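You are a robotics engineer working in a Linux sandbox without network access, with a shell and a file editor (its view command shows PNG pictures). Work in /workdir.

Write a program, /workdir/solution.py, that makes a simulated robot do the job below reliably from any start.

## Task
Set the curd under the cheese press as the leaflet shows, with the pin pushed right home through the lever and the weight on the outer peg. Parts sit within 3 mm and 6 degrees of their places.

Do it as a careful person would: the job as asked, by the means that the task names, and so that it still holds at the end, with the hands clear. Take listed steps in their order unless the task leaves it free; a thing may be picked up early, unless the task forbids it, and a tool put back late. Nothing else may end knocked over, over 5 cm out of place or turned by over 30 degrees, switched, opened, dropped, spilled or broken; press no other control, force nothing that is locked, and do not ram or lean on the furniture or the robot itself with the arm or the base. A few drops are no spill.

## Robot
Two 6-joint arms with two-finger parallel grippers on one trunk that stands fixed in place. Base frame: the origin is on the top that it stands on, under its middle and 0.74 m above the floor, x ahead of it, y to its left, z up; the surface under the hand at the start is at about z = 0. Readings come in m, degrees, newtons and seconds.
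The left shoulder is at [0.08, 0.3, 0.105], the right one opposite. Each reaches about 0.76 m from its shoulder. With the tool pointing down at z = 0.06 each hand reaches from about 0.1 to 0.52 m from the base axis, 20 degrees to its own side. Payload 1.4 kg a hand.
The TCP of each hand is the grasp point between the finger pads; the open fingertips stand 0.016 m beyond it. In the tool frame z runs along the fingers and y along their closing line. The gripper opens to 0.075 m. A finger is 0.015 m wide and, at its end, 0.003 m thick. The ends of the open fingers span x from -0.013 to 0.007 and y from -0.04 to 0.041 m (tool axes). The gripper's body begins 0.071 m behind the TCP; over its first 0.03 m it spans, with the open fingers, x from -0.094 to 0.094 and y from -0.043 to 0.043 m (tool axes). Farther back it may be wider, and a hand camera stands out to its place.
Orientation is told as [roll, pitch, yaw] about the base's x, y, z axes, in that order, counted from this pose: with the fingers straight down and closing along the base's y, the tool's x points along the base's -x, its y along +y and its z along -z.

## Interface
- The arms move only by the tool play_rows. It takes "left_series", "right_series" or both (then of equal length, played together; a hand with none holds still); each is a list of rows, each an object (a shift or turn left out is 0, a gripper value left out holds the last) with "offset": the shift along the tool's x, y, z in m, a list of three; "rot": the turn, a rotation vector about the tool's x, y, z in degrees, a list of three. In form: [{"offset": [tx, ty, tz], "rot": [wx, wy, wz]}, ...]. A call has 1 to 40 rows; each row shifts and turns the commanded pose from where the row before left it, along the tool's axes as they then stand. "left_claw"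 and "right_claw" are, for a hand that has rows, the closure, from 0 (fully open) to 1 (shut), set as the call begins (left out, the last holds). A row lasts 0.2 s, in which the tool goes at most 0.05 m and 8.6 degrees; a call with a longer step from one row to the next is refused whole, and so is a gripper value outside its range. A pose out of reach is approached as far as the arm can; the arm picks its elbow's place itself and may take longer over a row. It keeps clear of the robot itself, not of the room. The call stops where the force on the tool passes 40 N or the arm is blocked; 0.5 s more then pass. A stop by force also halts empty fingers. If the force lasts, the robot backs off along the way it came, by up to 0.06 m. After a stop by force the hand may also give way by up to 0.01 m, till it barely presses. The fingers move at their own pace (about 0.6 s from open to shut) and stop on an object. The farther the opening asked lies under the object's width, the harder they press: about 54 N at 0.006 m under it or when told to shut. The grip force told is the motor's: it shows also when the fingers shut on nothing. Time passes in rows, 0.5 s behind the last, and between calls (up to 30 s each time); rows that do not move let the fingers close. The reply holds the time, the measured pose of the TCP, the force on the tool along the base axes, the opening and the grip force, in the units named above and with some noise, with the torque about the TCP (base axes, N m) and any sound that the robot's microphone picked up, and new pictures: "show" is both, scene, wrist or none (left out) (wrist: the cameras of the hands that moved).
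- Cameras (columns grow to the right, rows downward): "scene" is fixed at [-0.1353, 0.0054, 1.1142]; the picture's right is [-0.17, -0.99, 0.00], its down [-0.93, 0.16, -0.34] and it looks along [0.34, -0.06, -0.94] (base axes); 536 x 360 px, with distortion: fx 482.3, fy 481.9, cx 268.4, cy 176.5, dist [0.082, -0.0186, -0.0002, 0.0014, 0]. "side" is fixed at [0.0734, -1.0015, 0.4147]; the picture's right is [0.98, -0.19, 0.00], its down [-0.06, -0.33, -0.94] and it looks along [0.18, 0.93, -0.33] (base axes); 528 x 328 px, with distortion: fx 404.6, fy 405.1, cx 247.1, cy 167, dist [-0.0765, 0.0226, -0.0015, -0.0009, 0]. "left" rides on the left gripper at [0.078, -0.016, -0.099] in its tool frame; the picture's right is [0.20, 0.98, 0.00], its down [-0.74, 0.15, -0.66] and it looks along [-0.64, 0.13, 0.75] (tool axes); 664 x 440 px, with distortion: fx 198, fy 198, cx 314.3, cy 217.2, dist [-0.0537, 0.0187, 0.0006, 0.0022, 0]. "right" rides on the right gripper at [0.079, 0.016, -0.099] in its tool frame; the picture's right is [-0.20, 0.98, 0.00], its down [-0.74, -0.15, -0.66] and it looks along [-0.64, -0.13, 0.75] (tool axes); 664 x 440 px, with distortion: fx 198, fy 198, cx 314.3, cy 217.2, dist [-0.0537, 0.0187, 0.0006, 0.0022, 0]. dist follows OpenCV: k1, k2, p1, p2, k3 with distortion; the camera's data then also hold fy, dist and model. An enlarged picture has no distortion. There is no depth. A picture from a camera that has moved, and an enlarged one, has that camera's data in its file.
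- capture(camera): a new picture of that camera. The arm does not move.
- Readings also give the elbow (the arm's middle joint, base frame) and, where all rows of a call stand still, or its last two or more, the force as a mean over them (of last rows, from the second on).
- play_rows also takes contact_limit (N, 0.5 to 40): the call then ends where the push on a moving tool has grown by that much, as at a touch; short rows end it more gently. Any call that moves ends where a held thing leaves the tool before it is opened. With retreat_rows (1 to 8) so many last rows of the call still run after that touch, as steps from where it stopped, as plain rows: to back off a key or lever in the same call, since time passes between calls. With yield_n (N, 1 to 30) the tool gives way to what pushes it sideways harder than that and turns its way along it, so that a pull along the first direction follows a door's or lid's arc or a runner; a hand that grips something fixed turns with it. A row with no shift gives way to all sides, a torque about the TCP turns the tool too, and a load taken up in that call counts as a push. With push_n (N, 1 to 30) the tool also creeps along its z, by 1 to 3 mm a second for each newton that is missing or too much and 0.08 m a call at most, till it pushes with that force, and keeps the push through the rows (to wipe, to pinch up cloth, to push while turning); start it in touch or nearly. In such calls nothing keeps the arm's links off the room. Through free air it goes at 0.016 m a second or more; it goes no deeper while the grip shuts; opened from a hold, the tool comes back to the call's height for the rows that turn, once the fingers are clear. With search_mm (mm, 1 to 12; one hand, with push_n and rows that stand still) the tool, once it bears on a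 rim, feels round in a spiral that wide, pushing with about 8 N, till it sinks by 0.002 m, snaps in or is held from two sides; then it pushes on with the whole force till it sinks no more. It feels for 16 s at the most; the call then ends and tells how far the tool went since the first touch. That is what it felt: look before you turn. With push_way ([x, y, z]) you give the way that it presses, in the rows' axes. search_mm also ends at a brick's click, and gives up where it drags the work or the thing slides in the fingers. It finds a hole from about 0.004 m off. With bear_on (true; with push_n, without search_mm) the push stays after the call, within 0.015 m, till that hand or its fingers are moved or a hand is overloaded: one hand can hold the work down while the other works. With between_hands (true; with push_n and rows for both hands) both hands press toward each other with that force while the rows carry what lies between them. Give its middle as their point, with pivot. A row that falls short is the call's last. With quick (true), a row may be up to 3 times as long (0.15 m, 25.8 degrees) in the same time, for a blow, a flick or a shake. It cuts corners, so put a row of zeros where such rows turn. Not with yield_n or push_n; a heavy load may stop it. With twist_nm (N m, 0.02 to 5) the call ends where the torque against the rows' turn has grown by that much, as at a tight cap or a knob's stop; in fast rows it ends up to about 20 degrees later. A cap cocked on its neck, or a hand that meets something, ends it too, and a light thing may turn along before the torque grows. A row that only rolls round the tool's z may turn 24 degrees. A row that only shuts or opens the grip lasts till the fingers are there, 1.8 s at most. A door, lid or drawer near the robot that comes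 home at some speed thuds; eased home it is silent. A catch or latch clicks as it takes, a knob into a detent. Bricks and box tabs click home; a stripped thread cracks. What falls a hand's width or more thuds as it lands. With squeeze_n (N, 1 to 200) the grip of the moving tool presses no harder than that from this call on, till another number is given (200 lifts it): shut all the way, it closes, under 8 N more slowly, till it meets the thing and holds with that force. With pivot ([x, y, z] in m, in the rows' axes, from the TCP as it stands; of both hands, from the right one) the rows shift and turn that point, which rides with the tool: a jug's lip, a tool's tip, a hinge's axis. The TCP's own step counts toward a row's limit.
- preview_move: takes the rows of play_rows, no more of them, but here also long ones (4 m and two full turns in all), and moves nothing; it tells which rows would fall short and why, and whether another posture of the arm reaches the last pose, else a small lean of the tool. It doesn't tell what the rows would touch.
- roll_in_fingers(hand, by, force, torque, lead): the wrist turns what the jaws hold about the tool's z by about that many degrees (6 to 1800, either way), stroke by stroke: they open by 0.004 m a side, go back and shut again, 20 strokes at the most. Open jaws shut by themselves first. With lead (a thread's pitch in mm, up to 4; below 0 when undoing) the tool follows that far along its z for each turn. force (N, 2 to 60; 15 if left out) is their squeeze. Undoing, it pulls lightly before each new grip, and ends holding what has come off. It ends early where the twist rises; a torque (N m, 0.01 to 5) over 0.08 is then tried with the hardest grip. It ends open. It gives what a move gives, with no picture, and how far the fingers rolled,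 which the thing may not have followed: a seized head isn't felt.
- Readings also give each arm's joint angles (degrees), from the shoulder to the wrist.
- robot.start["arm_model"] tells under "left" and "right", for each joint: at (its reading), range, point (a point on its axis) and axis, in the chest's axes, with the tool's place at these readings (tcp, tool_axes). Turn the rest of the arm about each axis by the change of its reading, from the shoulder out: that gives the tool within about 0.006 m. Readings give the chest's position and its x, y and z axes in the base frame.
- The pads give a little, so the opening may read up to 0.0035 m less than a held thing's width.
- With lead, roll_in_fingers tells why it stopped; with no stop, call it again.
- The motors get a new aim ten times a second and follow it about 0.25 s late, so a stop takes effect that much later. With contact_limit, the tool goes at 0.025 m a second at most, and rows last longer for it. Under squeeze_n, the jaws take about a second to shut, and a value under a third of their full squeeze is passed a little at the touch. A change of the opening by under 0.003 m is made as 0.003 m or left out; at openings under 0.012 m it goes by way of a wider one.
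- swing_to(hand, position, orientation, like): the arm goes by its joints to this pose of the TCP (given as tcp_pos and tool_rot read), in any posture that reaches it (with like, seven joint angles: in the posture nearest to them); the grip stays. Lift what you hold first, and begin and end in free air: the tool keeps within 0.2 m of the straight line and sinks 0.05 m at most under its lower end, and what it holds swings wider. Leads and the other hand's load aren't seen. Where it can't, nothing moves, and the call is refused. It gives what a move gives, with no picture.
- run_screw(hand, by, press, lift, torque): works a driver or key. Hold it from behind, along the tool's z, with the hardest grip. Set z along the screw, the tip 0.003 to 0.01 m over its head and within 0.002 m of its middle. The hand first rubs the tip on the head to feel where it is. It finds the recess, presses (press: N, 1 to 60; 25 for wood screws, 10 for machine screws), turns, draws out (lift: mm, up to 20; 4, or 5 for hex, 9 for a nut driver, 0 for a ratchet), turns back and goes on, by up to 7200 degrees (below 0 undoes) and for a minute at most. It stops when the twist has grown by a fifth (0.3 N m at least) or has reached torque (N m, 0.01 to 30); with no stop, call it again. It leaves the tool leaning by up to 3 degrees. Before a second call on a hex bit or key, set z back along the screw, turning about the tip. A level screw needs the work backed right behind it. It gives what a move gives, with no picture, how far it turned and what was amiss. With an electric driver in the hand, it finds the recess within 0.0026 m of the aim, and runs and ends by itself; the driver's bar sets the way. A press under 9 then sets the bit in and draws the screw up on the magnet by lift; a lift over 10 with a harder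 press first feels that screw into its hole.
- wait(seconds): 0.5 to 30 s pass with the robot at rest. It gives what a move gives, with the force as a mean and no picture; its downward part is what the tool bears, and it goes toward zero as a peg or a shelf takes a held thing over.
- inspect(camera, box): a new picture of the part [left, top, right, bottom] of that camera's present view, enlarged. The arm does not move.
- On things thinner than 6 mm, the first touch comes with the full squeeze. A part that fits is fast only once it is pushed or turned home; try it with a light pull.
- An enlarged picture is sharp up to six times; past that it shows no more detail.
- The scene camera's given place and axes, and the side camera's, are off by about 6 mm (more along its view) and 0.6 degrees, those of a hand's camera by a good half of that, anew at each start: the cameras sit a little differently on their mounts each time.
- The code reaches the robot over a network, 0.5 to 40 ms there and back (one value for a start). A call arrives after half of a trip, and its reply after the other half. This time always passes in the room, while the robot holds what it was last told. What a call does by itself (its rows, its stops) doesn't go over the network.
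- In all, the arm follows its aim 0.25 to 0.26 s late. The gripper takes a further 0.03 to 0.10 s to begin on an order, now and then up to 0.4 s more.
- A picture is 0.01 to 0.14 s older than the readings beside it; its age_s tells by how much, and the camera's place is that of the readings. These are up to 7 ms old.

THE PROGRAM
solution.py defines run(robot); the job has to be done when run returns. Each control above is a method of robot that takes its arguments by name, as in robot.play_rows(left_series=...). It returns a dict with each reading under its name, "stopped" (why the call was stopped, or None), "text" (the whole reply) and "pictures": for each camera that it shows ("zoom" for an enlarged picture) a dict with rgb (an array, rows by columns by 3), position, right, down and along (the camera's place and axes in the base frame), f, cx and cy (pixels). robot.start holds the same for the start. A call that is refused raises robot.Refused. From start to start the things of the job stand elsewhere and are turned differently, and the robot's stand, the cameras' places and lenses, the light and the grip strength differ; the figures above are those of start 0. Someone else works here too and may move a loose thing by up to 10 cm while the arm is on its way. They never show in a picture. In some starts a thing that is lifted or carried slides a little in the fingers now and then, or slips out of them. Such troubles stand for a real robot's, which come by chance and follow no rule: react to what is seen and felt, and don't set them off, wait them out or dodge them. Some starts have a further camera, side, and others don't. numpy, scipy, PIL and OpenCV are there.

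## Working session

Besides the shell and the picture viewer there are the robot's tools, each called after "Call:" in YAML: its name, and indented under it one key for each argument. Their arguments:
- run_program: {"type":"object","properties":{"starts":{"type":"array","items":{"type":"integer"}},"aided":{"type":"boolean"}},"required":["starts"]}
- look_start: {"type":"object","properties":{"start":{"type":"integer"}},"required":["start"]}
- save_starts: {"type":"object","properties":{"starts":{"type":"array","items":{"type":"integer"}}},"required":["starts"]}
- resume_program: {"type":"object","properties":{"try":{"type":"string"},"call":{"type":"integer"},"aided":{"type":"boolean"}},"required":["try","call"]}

Start 0 reads:
t: 0.0
left_tcp_pos: [0.3997, 0.2979, 0.1177]
left_tool_rot: [-0.2, -0.5, 0.2]
left_contact_force: [-0.3, 0.3, 0.0]
left_wrist_torque: [-0.02, -0.01, 0.01]
left_finger_gap: 0.075
left_grip_force: 0.0
left_joint angles: [0.2, 24.6, 0.0, 76.1, 78.8, 89.8, 0.4]
left_elbow: [0.1901, 0.299, 0.3449]
right_tcp_pos: [0.3983, -0.2973, 0.1311]
right_tool_rot: [0.3, -0.1, -0.2]
right_contact_force: [-2.1, 0.4, -0.2]
right_wrist_torque: [0.0, 0.02, 0.01]
right_finger_gap: 0.075
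right_grip_force: 0.1
right_joint angles: [0.3, 24.9, 0.0, 72.8, 82.3, 89.7, 0.4]
right_elbow: [0.191, -0.2991, 0.3449]
chest position: [0.0001, -0.0001, 0.105]
chest axes: [[1.0, 0.0, 0.0], [0.0, 1.0, 0.0], [0.0, 0.0, 1.0]]
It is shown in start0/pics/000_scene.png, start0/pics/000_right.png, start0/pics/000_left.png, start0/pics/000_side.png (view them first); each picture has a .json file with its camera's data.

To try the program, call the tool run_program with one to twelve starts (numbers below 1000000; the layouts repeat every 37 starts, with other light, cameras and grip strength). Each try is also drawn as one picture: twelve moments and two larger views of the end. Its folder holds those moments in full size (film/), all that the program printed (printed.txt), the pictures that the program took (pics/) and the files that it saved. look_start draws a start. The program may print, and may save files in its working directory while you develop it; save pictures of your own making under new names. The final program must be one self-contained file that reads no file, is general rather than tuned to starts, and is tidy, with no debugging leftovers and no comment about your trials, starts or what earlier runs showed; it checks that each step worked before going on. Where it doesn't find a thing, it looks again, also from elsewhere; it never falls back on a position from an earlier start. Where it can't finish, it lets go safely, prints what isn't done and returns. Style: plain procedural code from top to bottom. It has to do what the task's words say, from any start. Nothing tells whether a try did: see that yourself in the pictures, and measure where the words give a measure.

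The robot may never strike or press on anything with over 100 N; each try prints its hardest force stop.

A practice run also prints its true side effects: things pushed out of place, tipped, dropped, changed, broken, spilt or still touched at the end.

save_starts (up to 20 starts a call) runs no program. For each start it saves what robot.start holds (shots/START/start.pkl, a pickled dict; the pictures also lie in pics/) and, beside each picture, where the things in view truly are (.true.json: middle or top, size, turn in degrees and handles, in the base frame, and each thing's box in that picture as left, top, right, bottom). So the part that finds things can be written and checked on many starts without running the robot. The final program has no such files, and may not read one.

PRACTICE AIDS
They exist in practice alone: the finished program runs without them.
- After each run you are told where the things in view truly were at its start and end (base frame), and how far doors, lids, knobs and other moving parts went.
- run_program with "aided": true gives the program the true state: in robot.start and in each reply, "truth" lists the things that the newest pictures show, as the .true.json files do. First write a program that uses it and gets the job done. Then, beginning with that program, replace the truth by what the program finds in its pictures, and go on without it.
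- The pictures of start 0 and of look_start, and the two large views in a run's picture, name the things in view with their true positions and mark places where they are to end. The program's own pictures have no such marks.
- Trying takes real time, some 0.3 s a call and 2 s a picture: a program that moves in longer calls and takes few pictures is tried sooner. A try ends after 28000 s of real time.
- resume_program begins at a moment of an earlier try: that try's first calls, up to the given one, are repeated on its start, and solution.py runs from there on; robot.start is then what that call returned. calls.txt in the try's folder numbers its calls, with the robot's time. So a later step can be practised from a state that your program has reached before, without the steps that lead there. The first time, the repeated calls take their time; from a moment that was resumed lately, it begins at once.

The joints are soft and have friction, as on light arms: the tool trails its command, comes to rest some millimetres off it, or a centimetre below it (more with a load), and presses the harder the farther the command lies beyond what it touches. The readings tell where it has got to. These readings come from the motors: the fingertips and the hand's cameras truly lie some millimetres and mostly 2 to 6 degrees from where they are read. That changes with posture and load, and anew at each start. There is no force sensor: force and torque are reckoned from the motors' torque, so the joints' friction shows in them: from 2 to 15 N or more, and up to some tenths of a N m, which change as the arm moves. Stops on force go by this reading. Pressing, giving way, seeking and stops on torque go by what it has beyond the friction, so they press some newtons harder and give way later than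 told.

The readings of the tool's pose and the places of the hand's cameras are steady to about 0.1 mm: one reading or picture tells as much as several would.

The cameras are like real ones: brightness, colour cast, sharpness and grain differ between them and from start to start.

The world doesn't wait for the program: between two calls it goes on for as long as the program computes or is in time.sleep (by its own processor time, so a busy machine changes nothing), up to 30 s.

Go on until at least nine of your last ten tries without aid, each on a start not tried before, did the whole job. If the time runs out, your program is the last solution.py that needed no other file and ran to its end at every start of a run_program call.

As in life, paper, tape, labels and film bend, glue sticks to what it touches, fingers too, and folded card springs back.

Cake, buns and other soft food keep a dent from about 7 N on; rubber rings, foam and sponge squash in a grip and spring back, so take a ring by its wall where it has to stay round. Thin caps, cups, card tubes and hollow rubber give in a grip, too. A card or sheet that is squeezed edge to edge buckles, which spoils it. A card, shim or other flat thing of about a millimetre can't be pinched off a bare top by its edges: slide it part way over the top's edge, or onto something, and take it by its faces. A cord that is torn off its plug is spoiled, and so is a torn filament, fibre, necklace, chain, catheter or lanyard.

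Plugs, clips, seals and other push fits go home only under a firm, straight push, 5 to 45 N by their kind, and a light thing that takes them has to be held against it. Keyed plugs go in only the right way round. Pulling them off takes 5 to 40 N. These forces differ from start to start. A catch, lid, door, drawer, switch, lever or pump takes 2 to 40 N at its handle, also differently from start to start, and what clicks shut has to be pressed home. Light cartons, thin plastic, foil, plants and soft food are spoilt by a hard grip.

```bash
cd /workdir; ls -laR . | head -50; cat start0/pics/*.json; nproc; free -g; python3 -c "import cv2, scipy, numpy, PIL; print(cv2.__version__, scipy.__version__, numpy.__version__, PIL.__version__)"; python3 --version
```

```text
.:
total 16
drwxr-xr-x  4 agent agent 4096 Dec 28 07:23 .
drwxr-xr-x 22 root  root  4096 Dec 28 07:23 ..
drwxr-xr-x  2 agent agent 4096 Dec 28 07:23 pics
drwxr-xr-x  3 agent agent 4096 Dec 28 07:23 start0

./pics:
total 8
drwxr-xr-x 2 agent agent 4096 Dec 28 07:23 .
drwxr-xr-x 4 agent agent 4096 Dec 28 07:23 ..

./start0:
total 12
drwxr-xr-x 3 agent agent 4096 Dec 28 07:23 .
drwxr-xr-x 4 agent agent 4096 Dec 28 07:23 ..
drwxr-xr-x 2 agent agent 4096 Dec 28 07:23 pics

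./start0/pics:
total 1320
drwxr-xr-x 2 agent agent   4096 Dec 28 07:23 .
drwxr-xr-x 3 agent agent   4096 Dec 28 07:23 ..
-rw-r--r-- 1 agent agent    276 Jan  1  1970 000_left.json
-rw-r--r-- 1 agent agent 447849 Jan  1  1970 000_left.png
-rw-r--r-- 1 agent agent    277 Jan  1  1970 000_right.json
-rw-r--r-- 1 agent agent 344281 Jan  1  1970 000_right.png
-rw-r--r-- 1 agent agent    278 Jan  1  1970 000_scene.json
-rw-r--r-- 1 agent agent 256080 Jan  1  1970 000_scene.png
-rw-r--r-- 1 agent agent    279 Jan  1  1970 000_side.json
-rw-r--r-- 1 agent agent 267377 Jan  1  1970 000_side.png
{"position": [0.3207, 0.2813, 0.2153], "right": [-0.207, 0.9783, -0.0053], "down": [0.7318, 0.1585, 0.6628], "along": [0.6492, 0.1333, -0.7488], "f": 198.0, "cx": 314.3, "cy": 217.2, "fy": 198.0, "dist": [-0.0537, 0.0187, 0.0006, 0.0022, 0], "model": "radial", "age_s": 0.043}{"position": [0.3196, -0.2811, 0.2302], "right": [0.2051, 0.9787, 0.005], "down": [0.7362, -0.1577, 0.6582], "along": [0.6449, -0.1313, -0.7529], "f": 198.0, "cx": 314.3, "cy": 217.2, "fy": 198.0, "dist": [-0.0537, 0.0187, 0.0006, 0.0022, 0], "model": "radial", "age_s": 0.039}{"position": [-0.1353, 0.0054, 1.1142], "right": [-0.1663, -0.9861, 0.0], "down": [-0.9273, 0.1564, -0.3402], "along": [0.3354, -0.0566, -0.9404], "f": 482.3, "cx": 268.4, "cy": 176.5, "fy": 481.9, "dist": [0.082, -0.0186, -0.0002, 0.0014, 0], "model": "radial", "age_s": 0.035}{"position": [0.0734, -1.0015, 0.4147], "right": [0.9813, -0.1924, 0.0], "down": [-0.0638, -0.3255, -0.9434], "along": [0.1815, 0.9258, -0.3317], "f": 404.6, "cx": 247.1, "cy": 167.0, "fy": 405.1, "dist": [-0.0765, 0.0226, -0.0015, -0.0009, 0], "model": "radial", "age_s": 0.045}2
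               total        used        free      shared  buff/cache   available
Mem:               3           0           3           0           0           3
Swap:              0           0           0
4.12.0 1.16.1 2.3.5 12.3.0
Python 3.13.15
```

View /workdir/start0/pics/000_scene.png

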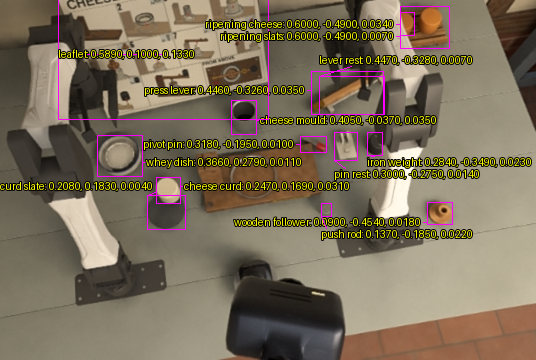

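View /workdir/start0/pics/000_right.png

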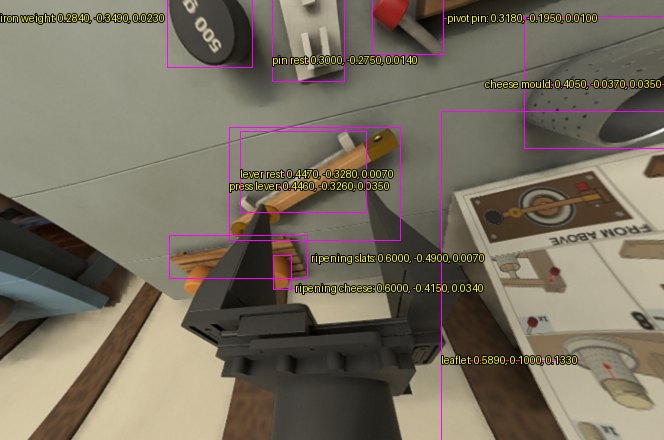

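View /workdir/start0/pics/000_left.png

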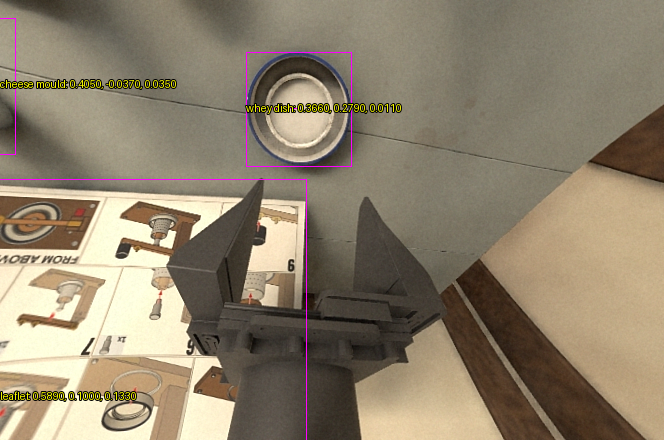

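View /workdir/start0/pics/000_side.png

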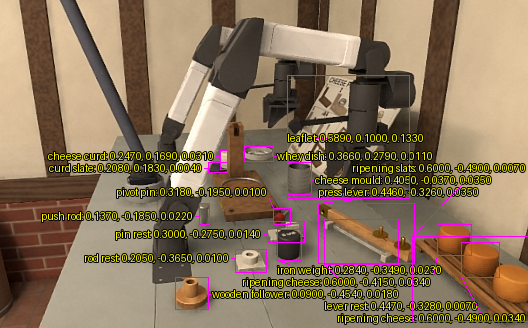

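Call:
save_starts:
  starts: [0,1,2,3,4,5,6,7,8,9,10,11,12,13,14,15,16,17,18,19]

```text
shots/0: start.pkl, pics/000_scene.true.json, pics/000_right.true.json, pics/000_left.true.json, pics/000_side.true.json
shots/1: start.pkl, pics/000_scene.true.json, pics/000_right.true.json, pics/000_left.true.json, pics/000_side.true.json
shots/2: start.pkl, pics/000_scene.true.json, pics/000_right.true.json, pics/000_left.true.json, pics/000_side.true.json
shots/3: start.pkl, pics/000_scene.true.json, pics/000_right.true.json, pics/000_left.true.json, pics/000_side.true.json
shots/4: start.pkl, pics/000_scene.true.json, pics/000_right.true.json, pics/000_left.true.json, pics/000_side.true.json
shots/5: start.pkl, pics/000_scene.true.json, pics/000_right.true.json, pics/000_left.true.json, pics/000_side.true.json
shots/6: start.pkl, pics/000_scene.true.json, pics/000_right.true.json, pics/000_left.true.json, pics/000_side.true.json
shots/7: start.pkl, pics/000_scene.true.json, pics/000_right.true.json, pics/000_left.true.json, pics/000_side.true.json
shots/8: start.pkl, pics/000_scene.true.json, pics/000_right.true.json, pics/000_left.true.json, pics/000_side.true.json
shots/9: start.pkl, pics/000_scene.true.json, pics/000_right.true.json, pics/000_left.true.json, pics/000_side.true.json
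shots/10: start.pkl, pics/000_scene.true.json, pics/000_right.true.json, pics/000_left.true.json, pics/000_side.true.json
shots/11: start.pkl, pics/000_scene.true.json, pics/000_right.true.json, pics/000_left.true.json, pics/000_side.true.json
shots/12: start.pkl, pics/000_scene.true.json, pics/000_right.true.json, pics/000_left.true.json, pics/000_side.true.json
shots/13: start.pkl, pics/000_scene.true.json, pics/000_right.true.json, pics/000_left.true.json, pics/000_side.true.json
shots/14: start.pkl, pics/000_scene.true.json, pics/000_right.true.json, pics/000_left.true.json, pics/000_side.true.json
shots/15: start.pkl, pics/000_scene.true.json, pics/000_right.true.json, pics/000_left.true.json, pics/000_side.true.json
shots/16: start.pkl, pics/000_scene.true.json, pics/000_right.true.json, pics/000_left.true.json, pics/000_side.true.json
shots/17: start.pkl, pics/000_scene.true.json, pics/000_right.true.json, pics/000_left.true.json, pics/000_side.true.json
shots/18: start.pkl, pics/000_scene.true.json, pics/000_right.true.json, pics/000_left.true.json, pics/000_side.true.json
shots/19: start.pkl, pics/000_scene.true.json, pics/000_right.true.json, pics/000_left.true.json, pics/000_side.true.json
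```

Call:
look_start:
  start: 1

```text
t: 0.0
left_tcp_pos: [0.399, 0.297, 0.1248]
left_tool_rot: [-0.3, -0.3, 0.2]
left_contact_force: [-1.1, 0.5, -0.6]
left_wrist_torque: [0.03, -0.04, 0.0]
left_finger_gap: 0.075
left_grip_force: 0.1
left_joint angles: [0.3, 24.7, 0.0, 74.4, 80.6, 89.7, 0.5]
left_elbow: [0.1901, 0.299, 0.345]
right_tcp_pos: [0.3992, -0.2978, 0.1311]
right_tool_rot: [0.3, -0.4, -0.2]
right_contact_force: [-1.4, 0.3, -1.0]
right_wrist_torque: [0.02, -0.01, 0.02]
right_finger_gap: 0.075
right_grip_force: 0.1
right_joint angles: [0.2, 24.8, 0.0, 72.8, 81.9, 89.7, 0.4]
right_elbow: [0.1909, -0.2999, 0.345]
chest position: [0.0, 0.0001, 0.105]
chest axes: [[1.0, 0.0, 0.0], [0.0, 1.0, 0.0], [0.0, 0.0, 1.0]]
pictures: runs/002_start1/pics/000_scene.png, runs/002_start1/pics/000_right.png, runs/002_start1/pics/000_left.png, runs/002_start1/pics/000_side.png
```

```bash
cd /workdir; ls -R shots/0; python3 -m json.tool shots/0/pics/000_scene.true.json | tr -d ' \n' | sed 's/},{/},\n{/g'; echo; cat shots/0/pics/000_side.true.json; echo; python3 -c "
import pickle
s=pickle.load(open('shots/0/start.pkl','rb'))
for k,v in s.items():
    if k=='pictures':
        for c,p in v.items(): print(c,{a:(b.shape if a=='rgb' else b) for a,b in p.items()})
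    else: print(k,':',v)
"
```

```text
shots/0:
pics
start.pkl

shots/0/pics:
000_left.json
000_left.png
000_left.true.json
000_right.json
000_right.png
000_right.true.json
000_scene.json
000_scene.png
000_scene.true.json
000_side.json
000_side.png
000_side.true.json
{"time_s":0.0,"things":[{"name":"wheydish","centre":[0.366,0.279,0.011],"size":[0.1,0.1,0.022],"yaw":107.0,"tilt":0,"foot_top_z":[0.0,0.022],"box":[97,135,142,176]},
{"name":"cheesemould","centre":[0.405,-0.037,0.035],"size":[0.06,0.06,0.07],"yaw":160.0,"tilt":0,"foot_top_z":[0.0,0.07],"box":[231,100,256,134]},
{"name":"cheesecurd","centre":[0.247,0.169,0.031],"size":[0.051,0.051,0.048],"yaw":98.0,"tilt":0,"foot_top_z":[0.007,0.055],"box":[156,177,180,203]},
{"name":"woodenfollower","centre":[0.09,-0.454,0.018],"size":[0.052,0.052,0.036],"yaw":125.0,"tilt":0,"foot_top_z":[0.0,0.036],"box":[427,202,452,224]},
{"name":"pushrod","centre":[0.137,-0.185,0.022],"size":[0.024,0.024,0.044],"yaw":-126.0,"tilt":0,"foot_top_z":[0.0,0.044],"box":[321,203,331,216]},
{"name":"presslever","centre":[0.446,-0.326,0.035],"size":[0.245,0.03,0.041],"yaw":-69.0,"tilt":0,"foot_top_z":[0.014,0.055],"box":[311,71,383,114]},
{"name":"pivotpin","centre":[0.318,-0.195,0.01],"size":[0.02,0.067,0.02],"yaw":-40.0,"tilt":0,"foot_top_z":[0.0,0.02],"box":[300,136,326,152]},
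{"name":"ironweight","centre":[0.284,-0.349,0.023],"size":[0.045,0.045,0.045],"yaw":-163.0,"tilt":0,"foot_top_z":[0.0,0.045],"box":[367,132,382,155]},
{"name":"leverrest","centre":[0.447,-0.328,0.007],"size":[0.172,0.05,0.014],"yaw":-69.0,"tilt":0,"foot_top_z":[0.0,0.014],"box":[319,76,384,114]},
{"name":"pinrest","centre":[0.3,-0.275,0.014],"size":[0.044,0.07,0.027],"yaw":-90.0,"tilt":0,"foot_top_z":[0.0,0.027],"box":[334,132,357,160]},
{"name":"rodrest","centre":[0.205,-0.365,0.01],"size":[0.05,0.05,0.02],"yaw":-90.0,"tilt":0,"foot_top_z":[0.0,0.02]},
{"name":"curdslate","centre":[0.208,0.183,0.004],"size":[0.088,0.088,0.007],"yaw":-63.0,"tilt":0,"foot_top_z":[0.0,0.007],"box":[147,195,185,229]},
{"name":"ripeningcheese","centre":[0.6,-0.415,0.034],"size":[0.056,0.056,0.04],"yaw":-90.0,"tilt":0,"foot_top_z":[0.014,0.054]},
{"name":"leaflet","centre":[0.589,0.1,0.133],"size":[0.42,0.193,0.265],"yaw":-85.0,"tilt":0,"foot_top_z":[0.0,0.265],"box":[58,-10,268,119]},
{"name":"ripeningcheese","centre":[0.6,-0.49,0.034],"size":[0.056,0.056,0.04],"yaw":-90.0,"tilt":0,"foot_top_z":[0.014,0.054],"box":[400,12,414,35]},
{"name":"ripeningslats","centre":[0.6,-0.49,0.007],"size":[0.24,0.114,0.014],"yaw":-90.0,"tilt":0,"foot_top_z":[0.0,0.014],"box":[400,6,449,48]}]}
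{"time_s": 0.0, "things": [{"name": "whey dish", "centre": [0.366, 0.279, 0.011], "size": [0.1, 0.1, 0.022], "yaw": 107.0, "tilt": 0, "foot_top_z": [0.0, 0.022], "box": [244, 146, 273, 161]}, {"name": "cheese mould", "centre": [0.405, -0.037, 0.035], "size": [0.06, 0.06, 0.07], "yaw": 160.0, "tilt": 0, "foot_top_z": [0.0, 0.07], "box": [287, 162, 311, 194]}, {"name": "cheese curd", "centre": [0.247, 0.169, 0.031], "size": [0.051, 0.051, 0.048], "yaw": 98.0, "tilt": 0, "foot_top_z": [0.007, 0.055], "box": [220, 150, 227, 169]}, {"name": "wooden follower", "centre": [0.09, -0.454, 0.018], "size": [0.052, 0.052, 0.036], "yaw": 125.0, "tilt": 0, "foot_top_z": [0.0, 0.036], "box": [175, 277, 208, 309]}, {"name": "push rod", "centre": [0.137, -0.185, 0.022], "size": [0.024, 0.024, 0.044], "yaw": -126.0, "tilt": 0, "foot_top_z": [0.0, 0.044], "box": [199, 203, 209, 224]}, {"name": "press lever", "centre": [0.446, -0.326, 0.035], "size": [0.245, 0.03, 0.041], "yaw": -69.0, "tilt": 0, "foot_top_z": [0.014, 0.055], "box": [318, 203, 414, 263]}, {"name": "pivot pin", "centre": [0.318, -0.195, 0.01], "size": [0.02, 0.067, 0.02], "yaw": -40.0, "tilt": 0, "foot_top_z": [0.0, 0.02], "box": [273, 208, 290, 224]}, {"name": "iron weight", "centre": [0.284, -0.349, 0.023], "size": [0.045, 0.045, 0.045], "yaw": -163.0, "tilt": 0, "foot_top_z": [0.0, 0.045], "box": [277, 229, 301, 260]}, {"name": "lever rest", "centre": [0.447, -0.328, 0.007], "size": [0.172, 0.05, 0.014], "yaw": -69.0, "tilt": 0, "foot_top_z": [0.0, 0.014], "box": [324, 219, 398, 264]}, {"name": "pin rest", "centre": [0.3, -0.275, 0.014], "size": [0.044, 0.07, 0.027], "yaw": -90.0, "tilt": 0, "foot_top_z": [0.0, 0.027], "box": [267, 221, 304, 242]}, {"name": "rod rest", "centre": [0.205, -0.365, 0.01], "size": [0.05, 0.05,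 0.02], "yaw": -90.0, "tilt": 0, "foot_top_z": [0.0, 0.02], "box": [235, 249, 266, 272]}, {"name": "curd slate", "centre": [0.208, 0.183, 0.004], "size": [0.088, 0.088, 0.007], "yaw": -63.0, "tilt": 0, "foot_top_z": [0.0, 0.007], "box": [208, 162, 227, 172]}, {"name": "ripening cheese", "centre": [0.6, -0.415, 0.034], "size": [0.056, 0.056, 0.04], "yaw": -90.0, "tilt": 0, "foot_top_z": [0.014, 0.054], "box": [437, 224, 471, 255]}, {"name": "leaflet", "centre": [0.589, 0.1, 0.133], "size": [0.42, 0.193, 0.265], "yaw": -85.0, "tilt": 0, "foot_top_z": [0.0, 0.265], "box": [287, 75, 409, 198]}, {"name": "ripening cheese", "centre": [0.6, -0.49, 0.034], "size": [0.056, 0.056, 0.04], "yaw": -90.0, "tilt": 0, "foot_top_z": [0.014, 0.054], "box": [461, 242, 499, 277]}, {"name": "ripening slats", "centre": [0.6, -0.49, 0.007], "size": [0.24, 0.114, 0.014], "yaw": -90.0, "tilt": 0, "foot_top_z": [0.0, 0.014], "box": [412, 236, 531, 321]}]}
stopped : None
text : t: 0.0
left_tcp_pos: [0.3997, 0.2979, 0.1177]
left_tool_rot: [-0.2, -0.5, 0.2]
left_contact_force: [-0.3, 0.3, 0.0]
left_wrist_torque: [-0.02, -0.01, 0.01]
left_finger_gap: 0.075
left_grip_force: 0.0
left_joint angles: [0.2, 24.6, 0.0, 76.1, 78.8, 89.8, 0.4]
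left_elbow: [0.1901, 0.299, 0.3449]
right_tcp_pos: [0.3983, -0.2973, 0.1311]
right_tool_rot: [0.3, -0.1, -0.2]
right_contact_force: [-2.1, 0.4, -0.2]
right_wrist_torque: [0.0, 0.02, 0.01]
right_finger_gap: 0.075
right_grip_force: 0.1
right_joint angles: [0.3, 24.9, 0.0, 72.8, 82.3, 89.7, 0.4]
right_elbow: [0.191, -0.2991, 0.3449]
chest position: [0.0001, -0.0001, 0.105]
chest axes: [[1.0, 0.0, 0.0], [0.0, 1.0, 0.0], [0.0, 0.0, 1.0]]
t : 0.0
left_tcp_pos : [0.3997, 0.2979, 0.1177]
left_tool_rot : [-0.2, -0.5, 0.2]
left_contact_force : [-0.3, 0.3, 0.0]
left_wrist_torque : [-0.02, -0.01, 0.01]
left_finger_gap : 0.075
left_grip_force : 0.0
left_joint angles : [0.2, 24.6, 0.0, 76.1, 78.8, 89.8, 0.4]
left_elbow : [0.1901, 0.299, 0.3449]
right_tcp_pos : [0.3983, -0.2973, 0.1311]
right_tool_rot : [0.3, -0.1, -0.2]
right_contact_force : [-2.1, 0.4, -0.2]
right_wrist_torque : [0.0, 0.02, 0.01]
right_finger_gap : 0.075
right_grip_force : 0.1
right_joint angles : [0.3, 24.9, 0.0, 72.8, 82.3, 89.7, 0.4]
right_elbow : [0.191, -0.2991, 0.3449]
chest position : [0.0001, -0.0001, 0.105]
chest axes : [[1.0, 0.0, 0.0], [0.0, 1.0, 0.0], [0.0, 0.0, 1.0]]
scene {'position': array([-0.1353,  0.0054,  1.1142]), 'right': array([-0.1663, -0.9861,  0.    ]), 'down': array([-0.9273,  0.1564, -0.3402]), 'along': array([ 0.3354, -0.0566, -0.9404]), 'f': 482.3, 'cx': 268.4, 'cy': 176.5, 'fy': 481.9, 'dist': array([ 0.082 , -0.0186, -0.0002,  0.0014,  0.    ]), 'model': 'radial', 'age_s': 0.035, 'rgb': (360, 536, 3)}
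right {'position': array([ 0.3196, -0.2811,  0.2302]), 'right': array([0.2051, 0.9787, 0.005 ]), 'down': array([ 0.7362, -0.1577,  0.6582]), 'along': array([ 0.6449, -0.1313, -0.7529]), 'f': 198.0, 'cx': 314.3, 'cy': 217.2, 'fy': 198.0, 'dist': array([-0.0537,  0.0187,  0.0006,  0.0022,  0.    ]), 'model': 'radial', 'age_s': 0.039, 'rgb': (440, 664, 3)}
left {'position': array([0.3207, 0.2813, 0.2153]), 'right': array([-0.207 ,  0.9783, -0.0053]), 'down': array([0.7318, 0.1585, 0.6628]), 'along': array([ 0.6492,  0.1333, -0.7488]), 'f': 198.0, 'cx': 314.3, 'cy': 217.2, 'fy': 198.0, 'dist': array([-0.0537,  0.0187,  0.0006,  0.0022,  0.    ]), 'model': 'radial', 'age_s': 0.043, 'rgb': (440, 664, 3)}
side {'position': array([ 0.0734, -1.0015,  0.4147]), 'right': array([ 0.9813, -0.1924,  0.    ]), 'down': array([-0.0638, -0.3255, -0.9434]), 'along': array([ 0.1815,  0.9258, -0.3317]), 'f': 404.6, 'cx': 247.1, 'cy': 167.0, 'fy': 405.1, 'dist': array([-0.0765,  0.0226, -0.0015, -0.0009,  0.    ]), 'model': 'radial', 'age_s': 0.045, 'rgb': (328, 528, 3)}
arm_model : {'left': {'at': [0.23, 24.59, 0.0, 76.13, 78.82, 89.84, 0.45], 'range': [[-148.0, 173.0], [-88.0, 118.0], [0.0, 0.0], [2.0, 175.0], [-88.0, 88.0], [2.0, 178.0], [-118.0, 118.0]], 'point': [[0.06, 0.3, -0.0409], [0.08, 0.2999, 0.0], [0.08, 0.2999, 0.0], [0.1899, 0.2995, 0.2401], [0.4418, 0.2985, 0.2535], [0.4819, 0.2983, 0.1798], [0.4426, 0.2984, 0.1442]], 'axis': [[0.0, 0.0, -1.0], [0.004, 1.0, 0.0], [0.0, 0.0, 0.0], [0.004, 1.0, 0.0], [0.004, 1.0, 0.0], [1.0, -0.004, 0.0081], [-0.0081, 0.0028, 1.0]], 'slides': [False, False, False, False, False, False, False], 'tcp': [0.3997, 0.2978, 0.0128], 'tool_axes': [[-1.0, -0.0039, -0.0081], [-0.0038, 1.0, -0.0028], [0.0081, -0.0028, -1.0]]}, 'right': {'at': [0.26, 24.85,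 0.0, 72.78, 82.26, 89.69, 0.42], 'range': [[-148.0, 173.0], [-88.0, 118.0], [0.0, 0.0], [2.0, 175.0], [-88.0, 88.0], [2.0, 178.0], [-118.0, 118.0]], 'point': [[0.06, -0.3, -0.0409], [0.08, -0.2999, 0.0], [0.08, -0.2999, 0.0], [0.191, -0.2994, 0.2396], [0.4418, -0.2983, 0.2665], [0.4814, -0.2981, 0.1926], [0.442, -0.2981, 0.1572]], 'axis': [[0.0, 0.0, 1.0], [-0.0045, 1.0, 0.0], [0.0, 0.0, 0.0], [-0.0045, 1.0, 0.0], [-0.0045, 1.0, 0.0], [-1.0, -0.0045, -0.0019], [0.0019, 0.0055, -1.0]], 'slides': [False, False, False, False, False, False, False], 'tcp': [0.3982, -0.2972, 0.0261], 'tool_axes': [[-1.0, 0.0029, -0.0019], [0.0029, 1.0, 0.0055], [0.0019, 0.0055, -1.0]]}}
```

View /workdir/runs/002_start1/pics/000_scene.png

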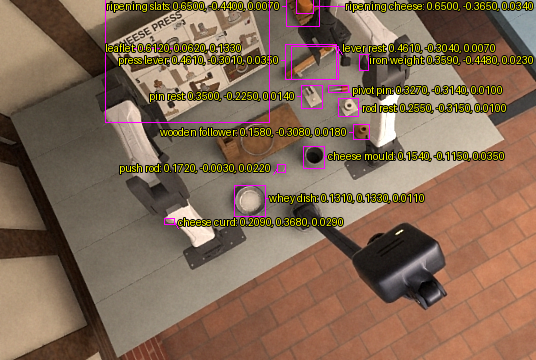

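```bash
cd /workdir; cat > solution.py <<'EOF'
import numpy as np
def run(robot):
    r = robot.inspect(camera="scene", box=[100, 0, 290, 128])
    print(r["text"])
    r = robot.inspect(camera="scene", box=[210, 90, 310, 170])
    print(r["text"])
    r = robot.inspect(camera="scene", box=[270, 30, 390, 130])
    r = robot.inspect(camera="side", box=[150, 100, 330, 250])
    r = robot.inspect(camera="side", box=[250, 150, 450, 300])
    print({k:v for k,v in r["pictures"]["zoom"].items() if k!="rgb"}, r["pictures"]["zoom"]["rgb"].shape)
EOF
python3 - <<'EOF'
import cv2, numpy as np
ims=[]
for s in range(20):
    im=cv2.imread(f'/workdir/shots/{s}/pics/000_scene.png')
    print(s, im.shape)
    im=cv2.resize(im,(536,360))
    cv2.putText(im,str(s),(5,25),0,1,(0,255,255),2)
    ims.append(im)
for k in range(2):
    g=ims[k*9:k*9+9]
    cv2.imwrite(f'/workdir/pics/m{k}.png',np.vstack([np.hstack(g[i*3:i*3+3]) for i in range(3)]))
EOF
```

```text
0 (360, 536, 3)
1 (360, 536, 3)
2 (360, 536, 3)
3 (360, 536, 3)
4 (360, 536, 3)
5 (360, 536, 3)
6 (360, 536, 3)
7 (360, 536, 3)
8 (360, 536, 3)
9 (360, 536, 3)
10 (360, 536, 3)
11 (360, 536, 3)
12 (360, 536, 3)
13 (360, 536, 3)
14 (360, 536, 3)
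15 (360, 536, 3)
16 (360, 536, 3)
17 (360, 536, 3)
18 (360, 536, 3)
19 (360, 536, 3)
```

Call:
run_program:
  starts: [1]

```text
start 1: the program ran to its end; ended at 0 s after 5 calls; force stops 0; side effects: none; picture: runs/003_start1/film.png
truly, at the start (base frame, m): whey dish middle [0.131, 0.133, 0.011], turned 6.0 degrees; cheese mould middle [0.154, -0.115, 0.035], turned -61.0 degrees; cheese curd middle [0.209, 0.368, 0.029], turned -110.0 degrees; wooden follower middle [0.158, -0.308, 0.018], turned 152.0 degrees; push rod middle [0.172, -0.003, 0.022], turned 17.0 degrees; press lever middle [0.461, -0.301, 0.035], turned -83.0 degrees; pivot pin middle [0.327, -0.314, 0.01], turned -24.0 degrees; iron weight middle [0.359, -0.448, 0.023], turned 143.0 degrees; lever rest middle [0.461, -0.304, 0.007], turned -83.0 degrees; pin rest middle [0.35, -0.225, 0.014], turned -90.0 degrees; rod rest middle [0.255, -0.315, 0.01], turned -90.0 degrees; curd slate middle [0.262, 0.363, 0.004], turned -90.0 degrees; ripening cheese middle [0.65, -0.365, 0.034], turned -90.0 degrees; ripening cheese middle [0.65, -0.44, 0.034], turned -90.0 degrees; ripening slats middle [0.65, -0.44, 0.007], turned -90.0 degrees; leaflet middle [0.612, 0.062, 0.133], turned -87.0 degrees
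truly, at the end (base frame, m): whey dish middle [0.131, 0.133, 0.011], turned 6.0 degrees; cheese mould middle [0.154, -0.115, 0.035], turned -61.0 degrees; cheese curd middle [0.209, 0.368, 0.029], turned -110.0 degrees; wooden follower middle [0.158, -0.308, 0.018], turned 152.0 degrees; push rod middle [0.172, -0.003, 0.022], turned 17.0 degrees; press lever middle [0.461, -0.301, 0.035], turned -83.0 degrees; pivot pin middle [0.327, -0.314, 0.01], turned -24.0 degrees; iron weight middle [0.359, -0.448, 0.023], turned 143.0 degrees; lever rest middle [0.461, -0.304, 0.007], turned -83.0 degrees; pin rest middle [0.35, -0.225, 0.014], turned -90.0 degrees; rod rest middle [0.255, -0.315, 0.01], turned -90.0 degrees; curd slate middle [0.262, 0.363, 0.004], turned -90.0 degrees; ripening cheese middle [0.65, -0.365, 0.034], turned -90.0 degrees; ripening cheese middle [0.65, -0.44, 0.034], turned -90.0 degrees; ripening slats middle [0.65, -0.44, 0.007], turned -90.0 degrees; leaflet middle [0.612, 0.062, 0.133], turned -87.0 degrees
2.85 times; it has an f, cx and cy of its own
4.48 times; it has an f, cx and cy of its own
{'position': array([-0.3912, -1.1775,  0.4663]), 'right': array([ 0.8638, -0.5038,  0.    ]), 'down': array([-0.1113, -0.1909, -0.9753]), 'along': array([ 0.4914,  0.8425, -0.221 ]), 'f': 930.0, 'cx': 38.1, 'cy': 36.4, 'age_s': 0.094} (328, 528, 3)
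```

View /workdir/pics/m0.png

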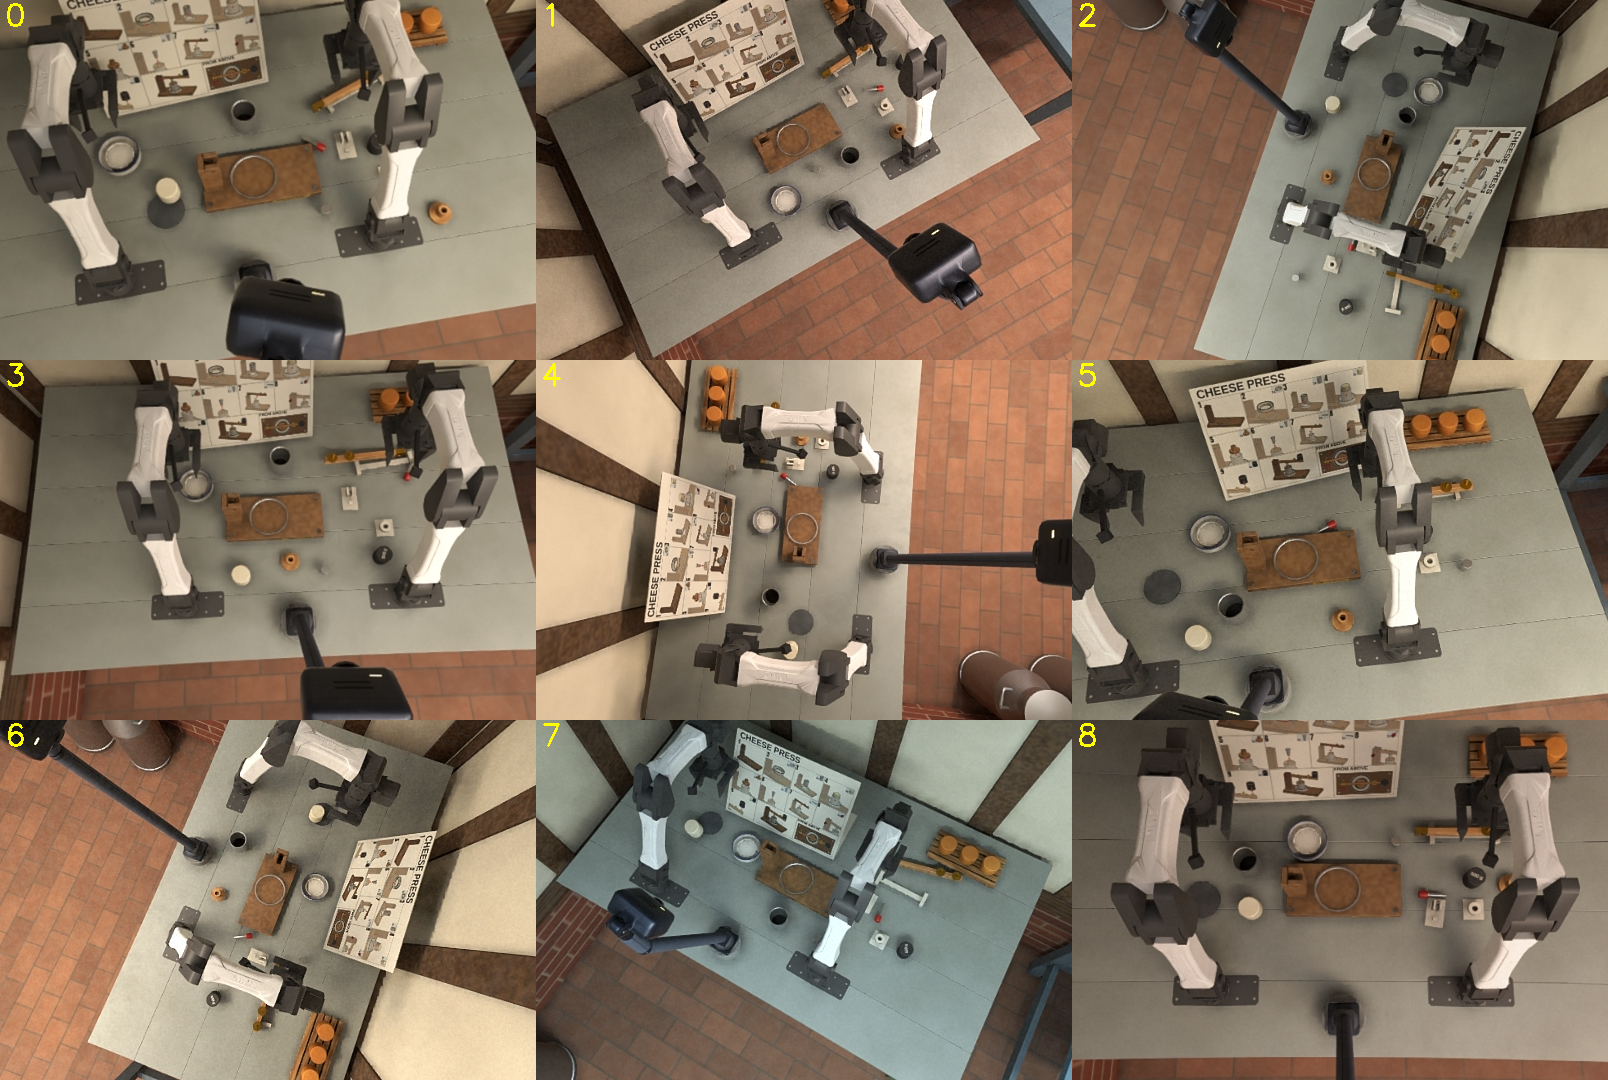

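```bash
cd /workdir; ls runs/003_start1 runs/003_start1/pics; cat runs/003_start1/calls.txt; cd runs/003_start1/pics; python3 -c "
import cv2,glob
for f in sorted(glob.glob('*zoom*.png')):
    im=cv2.imread(f); print(f,im.shape)
    cv2.imwrite('/workdir/pics/big_'+f,cv2.resize(im,None,fx=2.5,fy=2.5,interpolation=cv2.INTER_CUBIC))
"; ls /workdir/pics
```

```text
runs/003_start1:
calls.txt
film
film.png
pics
printed.txt
solution.py

runs/003_start1/pics:
000_left.json
000_left.png
000_right.json
000_right.png
000_scene.json
000_scene.png
000_side.json
000_side.png
001_zoom.json
001_zoom.png
002_zoom.json
002_zoom.png
003_zoom.json
003_zoom.png
004_zoom.json
004_zoom.png
005_zoom.json
005_zoom.png
1 0.0 s inspect
2 0.1 s inspect
3 0.1 s inspect
4 0.1 s inspect
5 0.1 s inspect
001_zoom.png (357, 536, 3)
002_zoom.png (357, 536, 3)
003_zoom.png (357, 536, 3)
004_zoom.png (328, 528, 3)
005_zoom.png (328, 528, 3)
big_001_zoom.png
big_002_zoom.png
big_003_zoom.png
big_004_zoom.png
big_005_zoom.png
m0.png
m1.png
```

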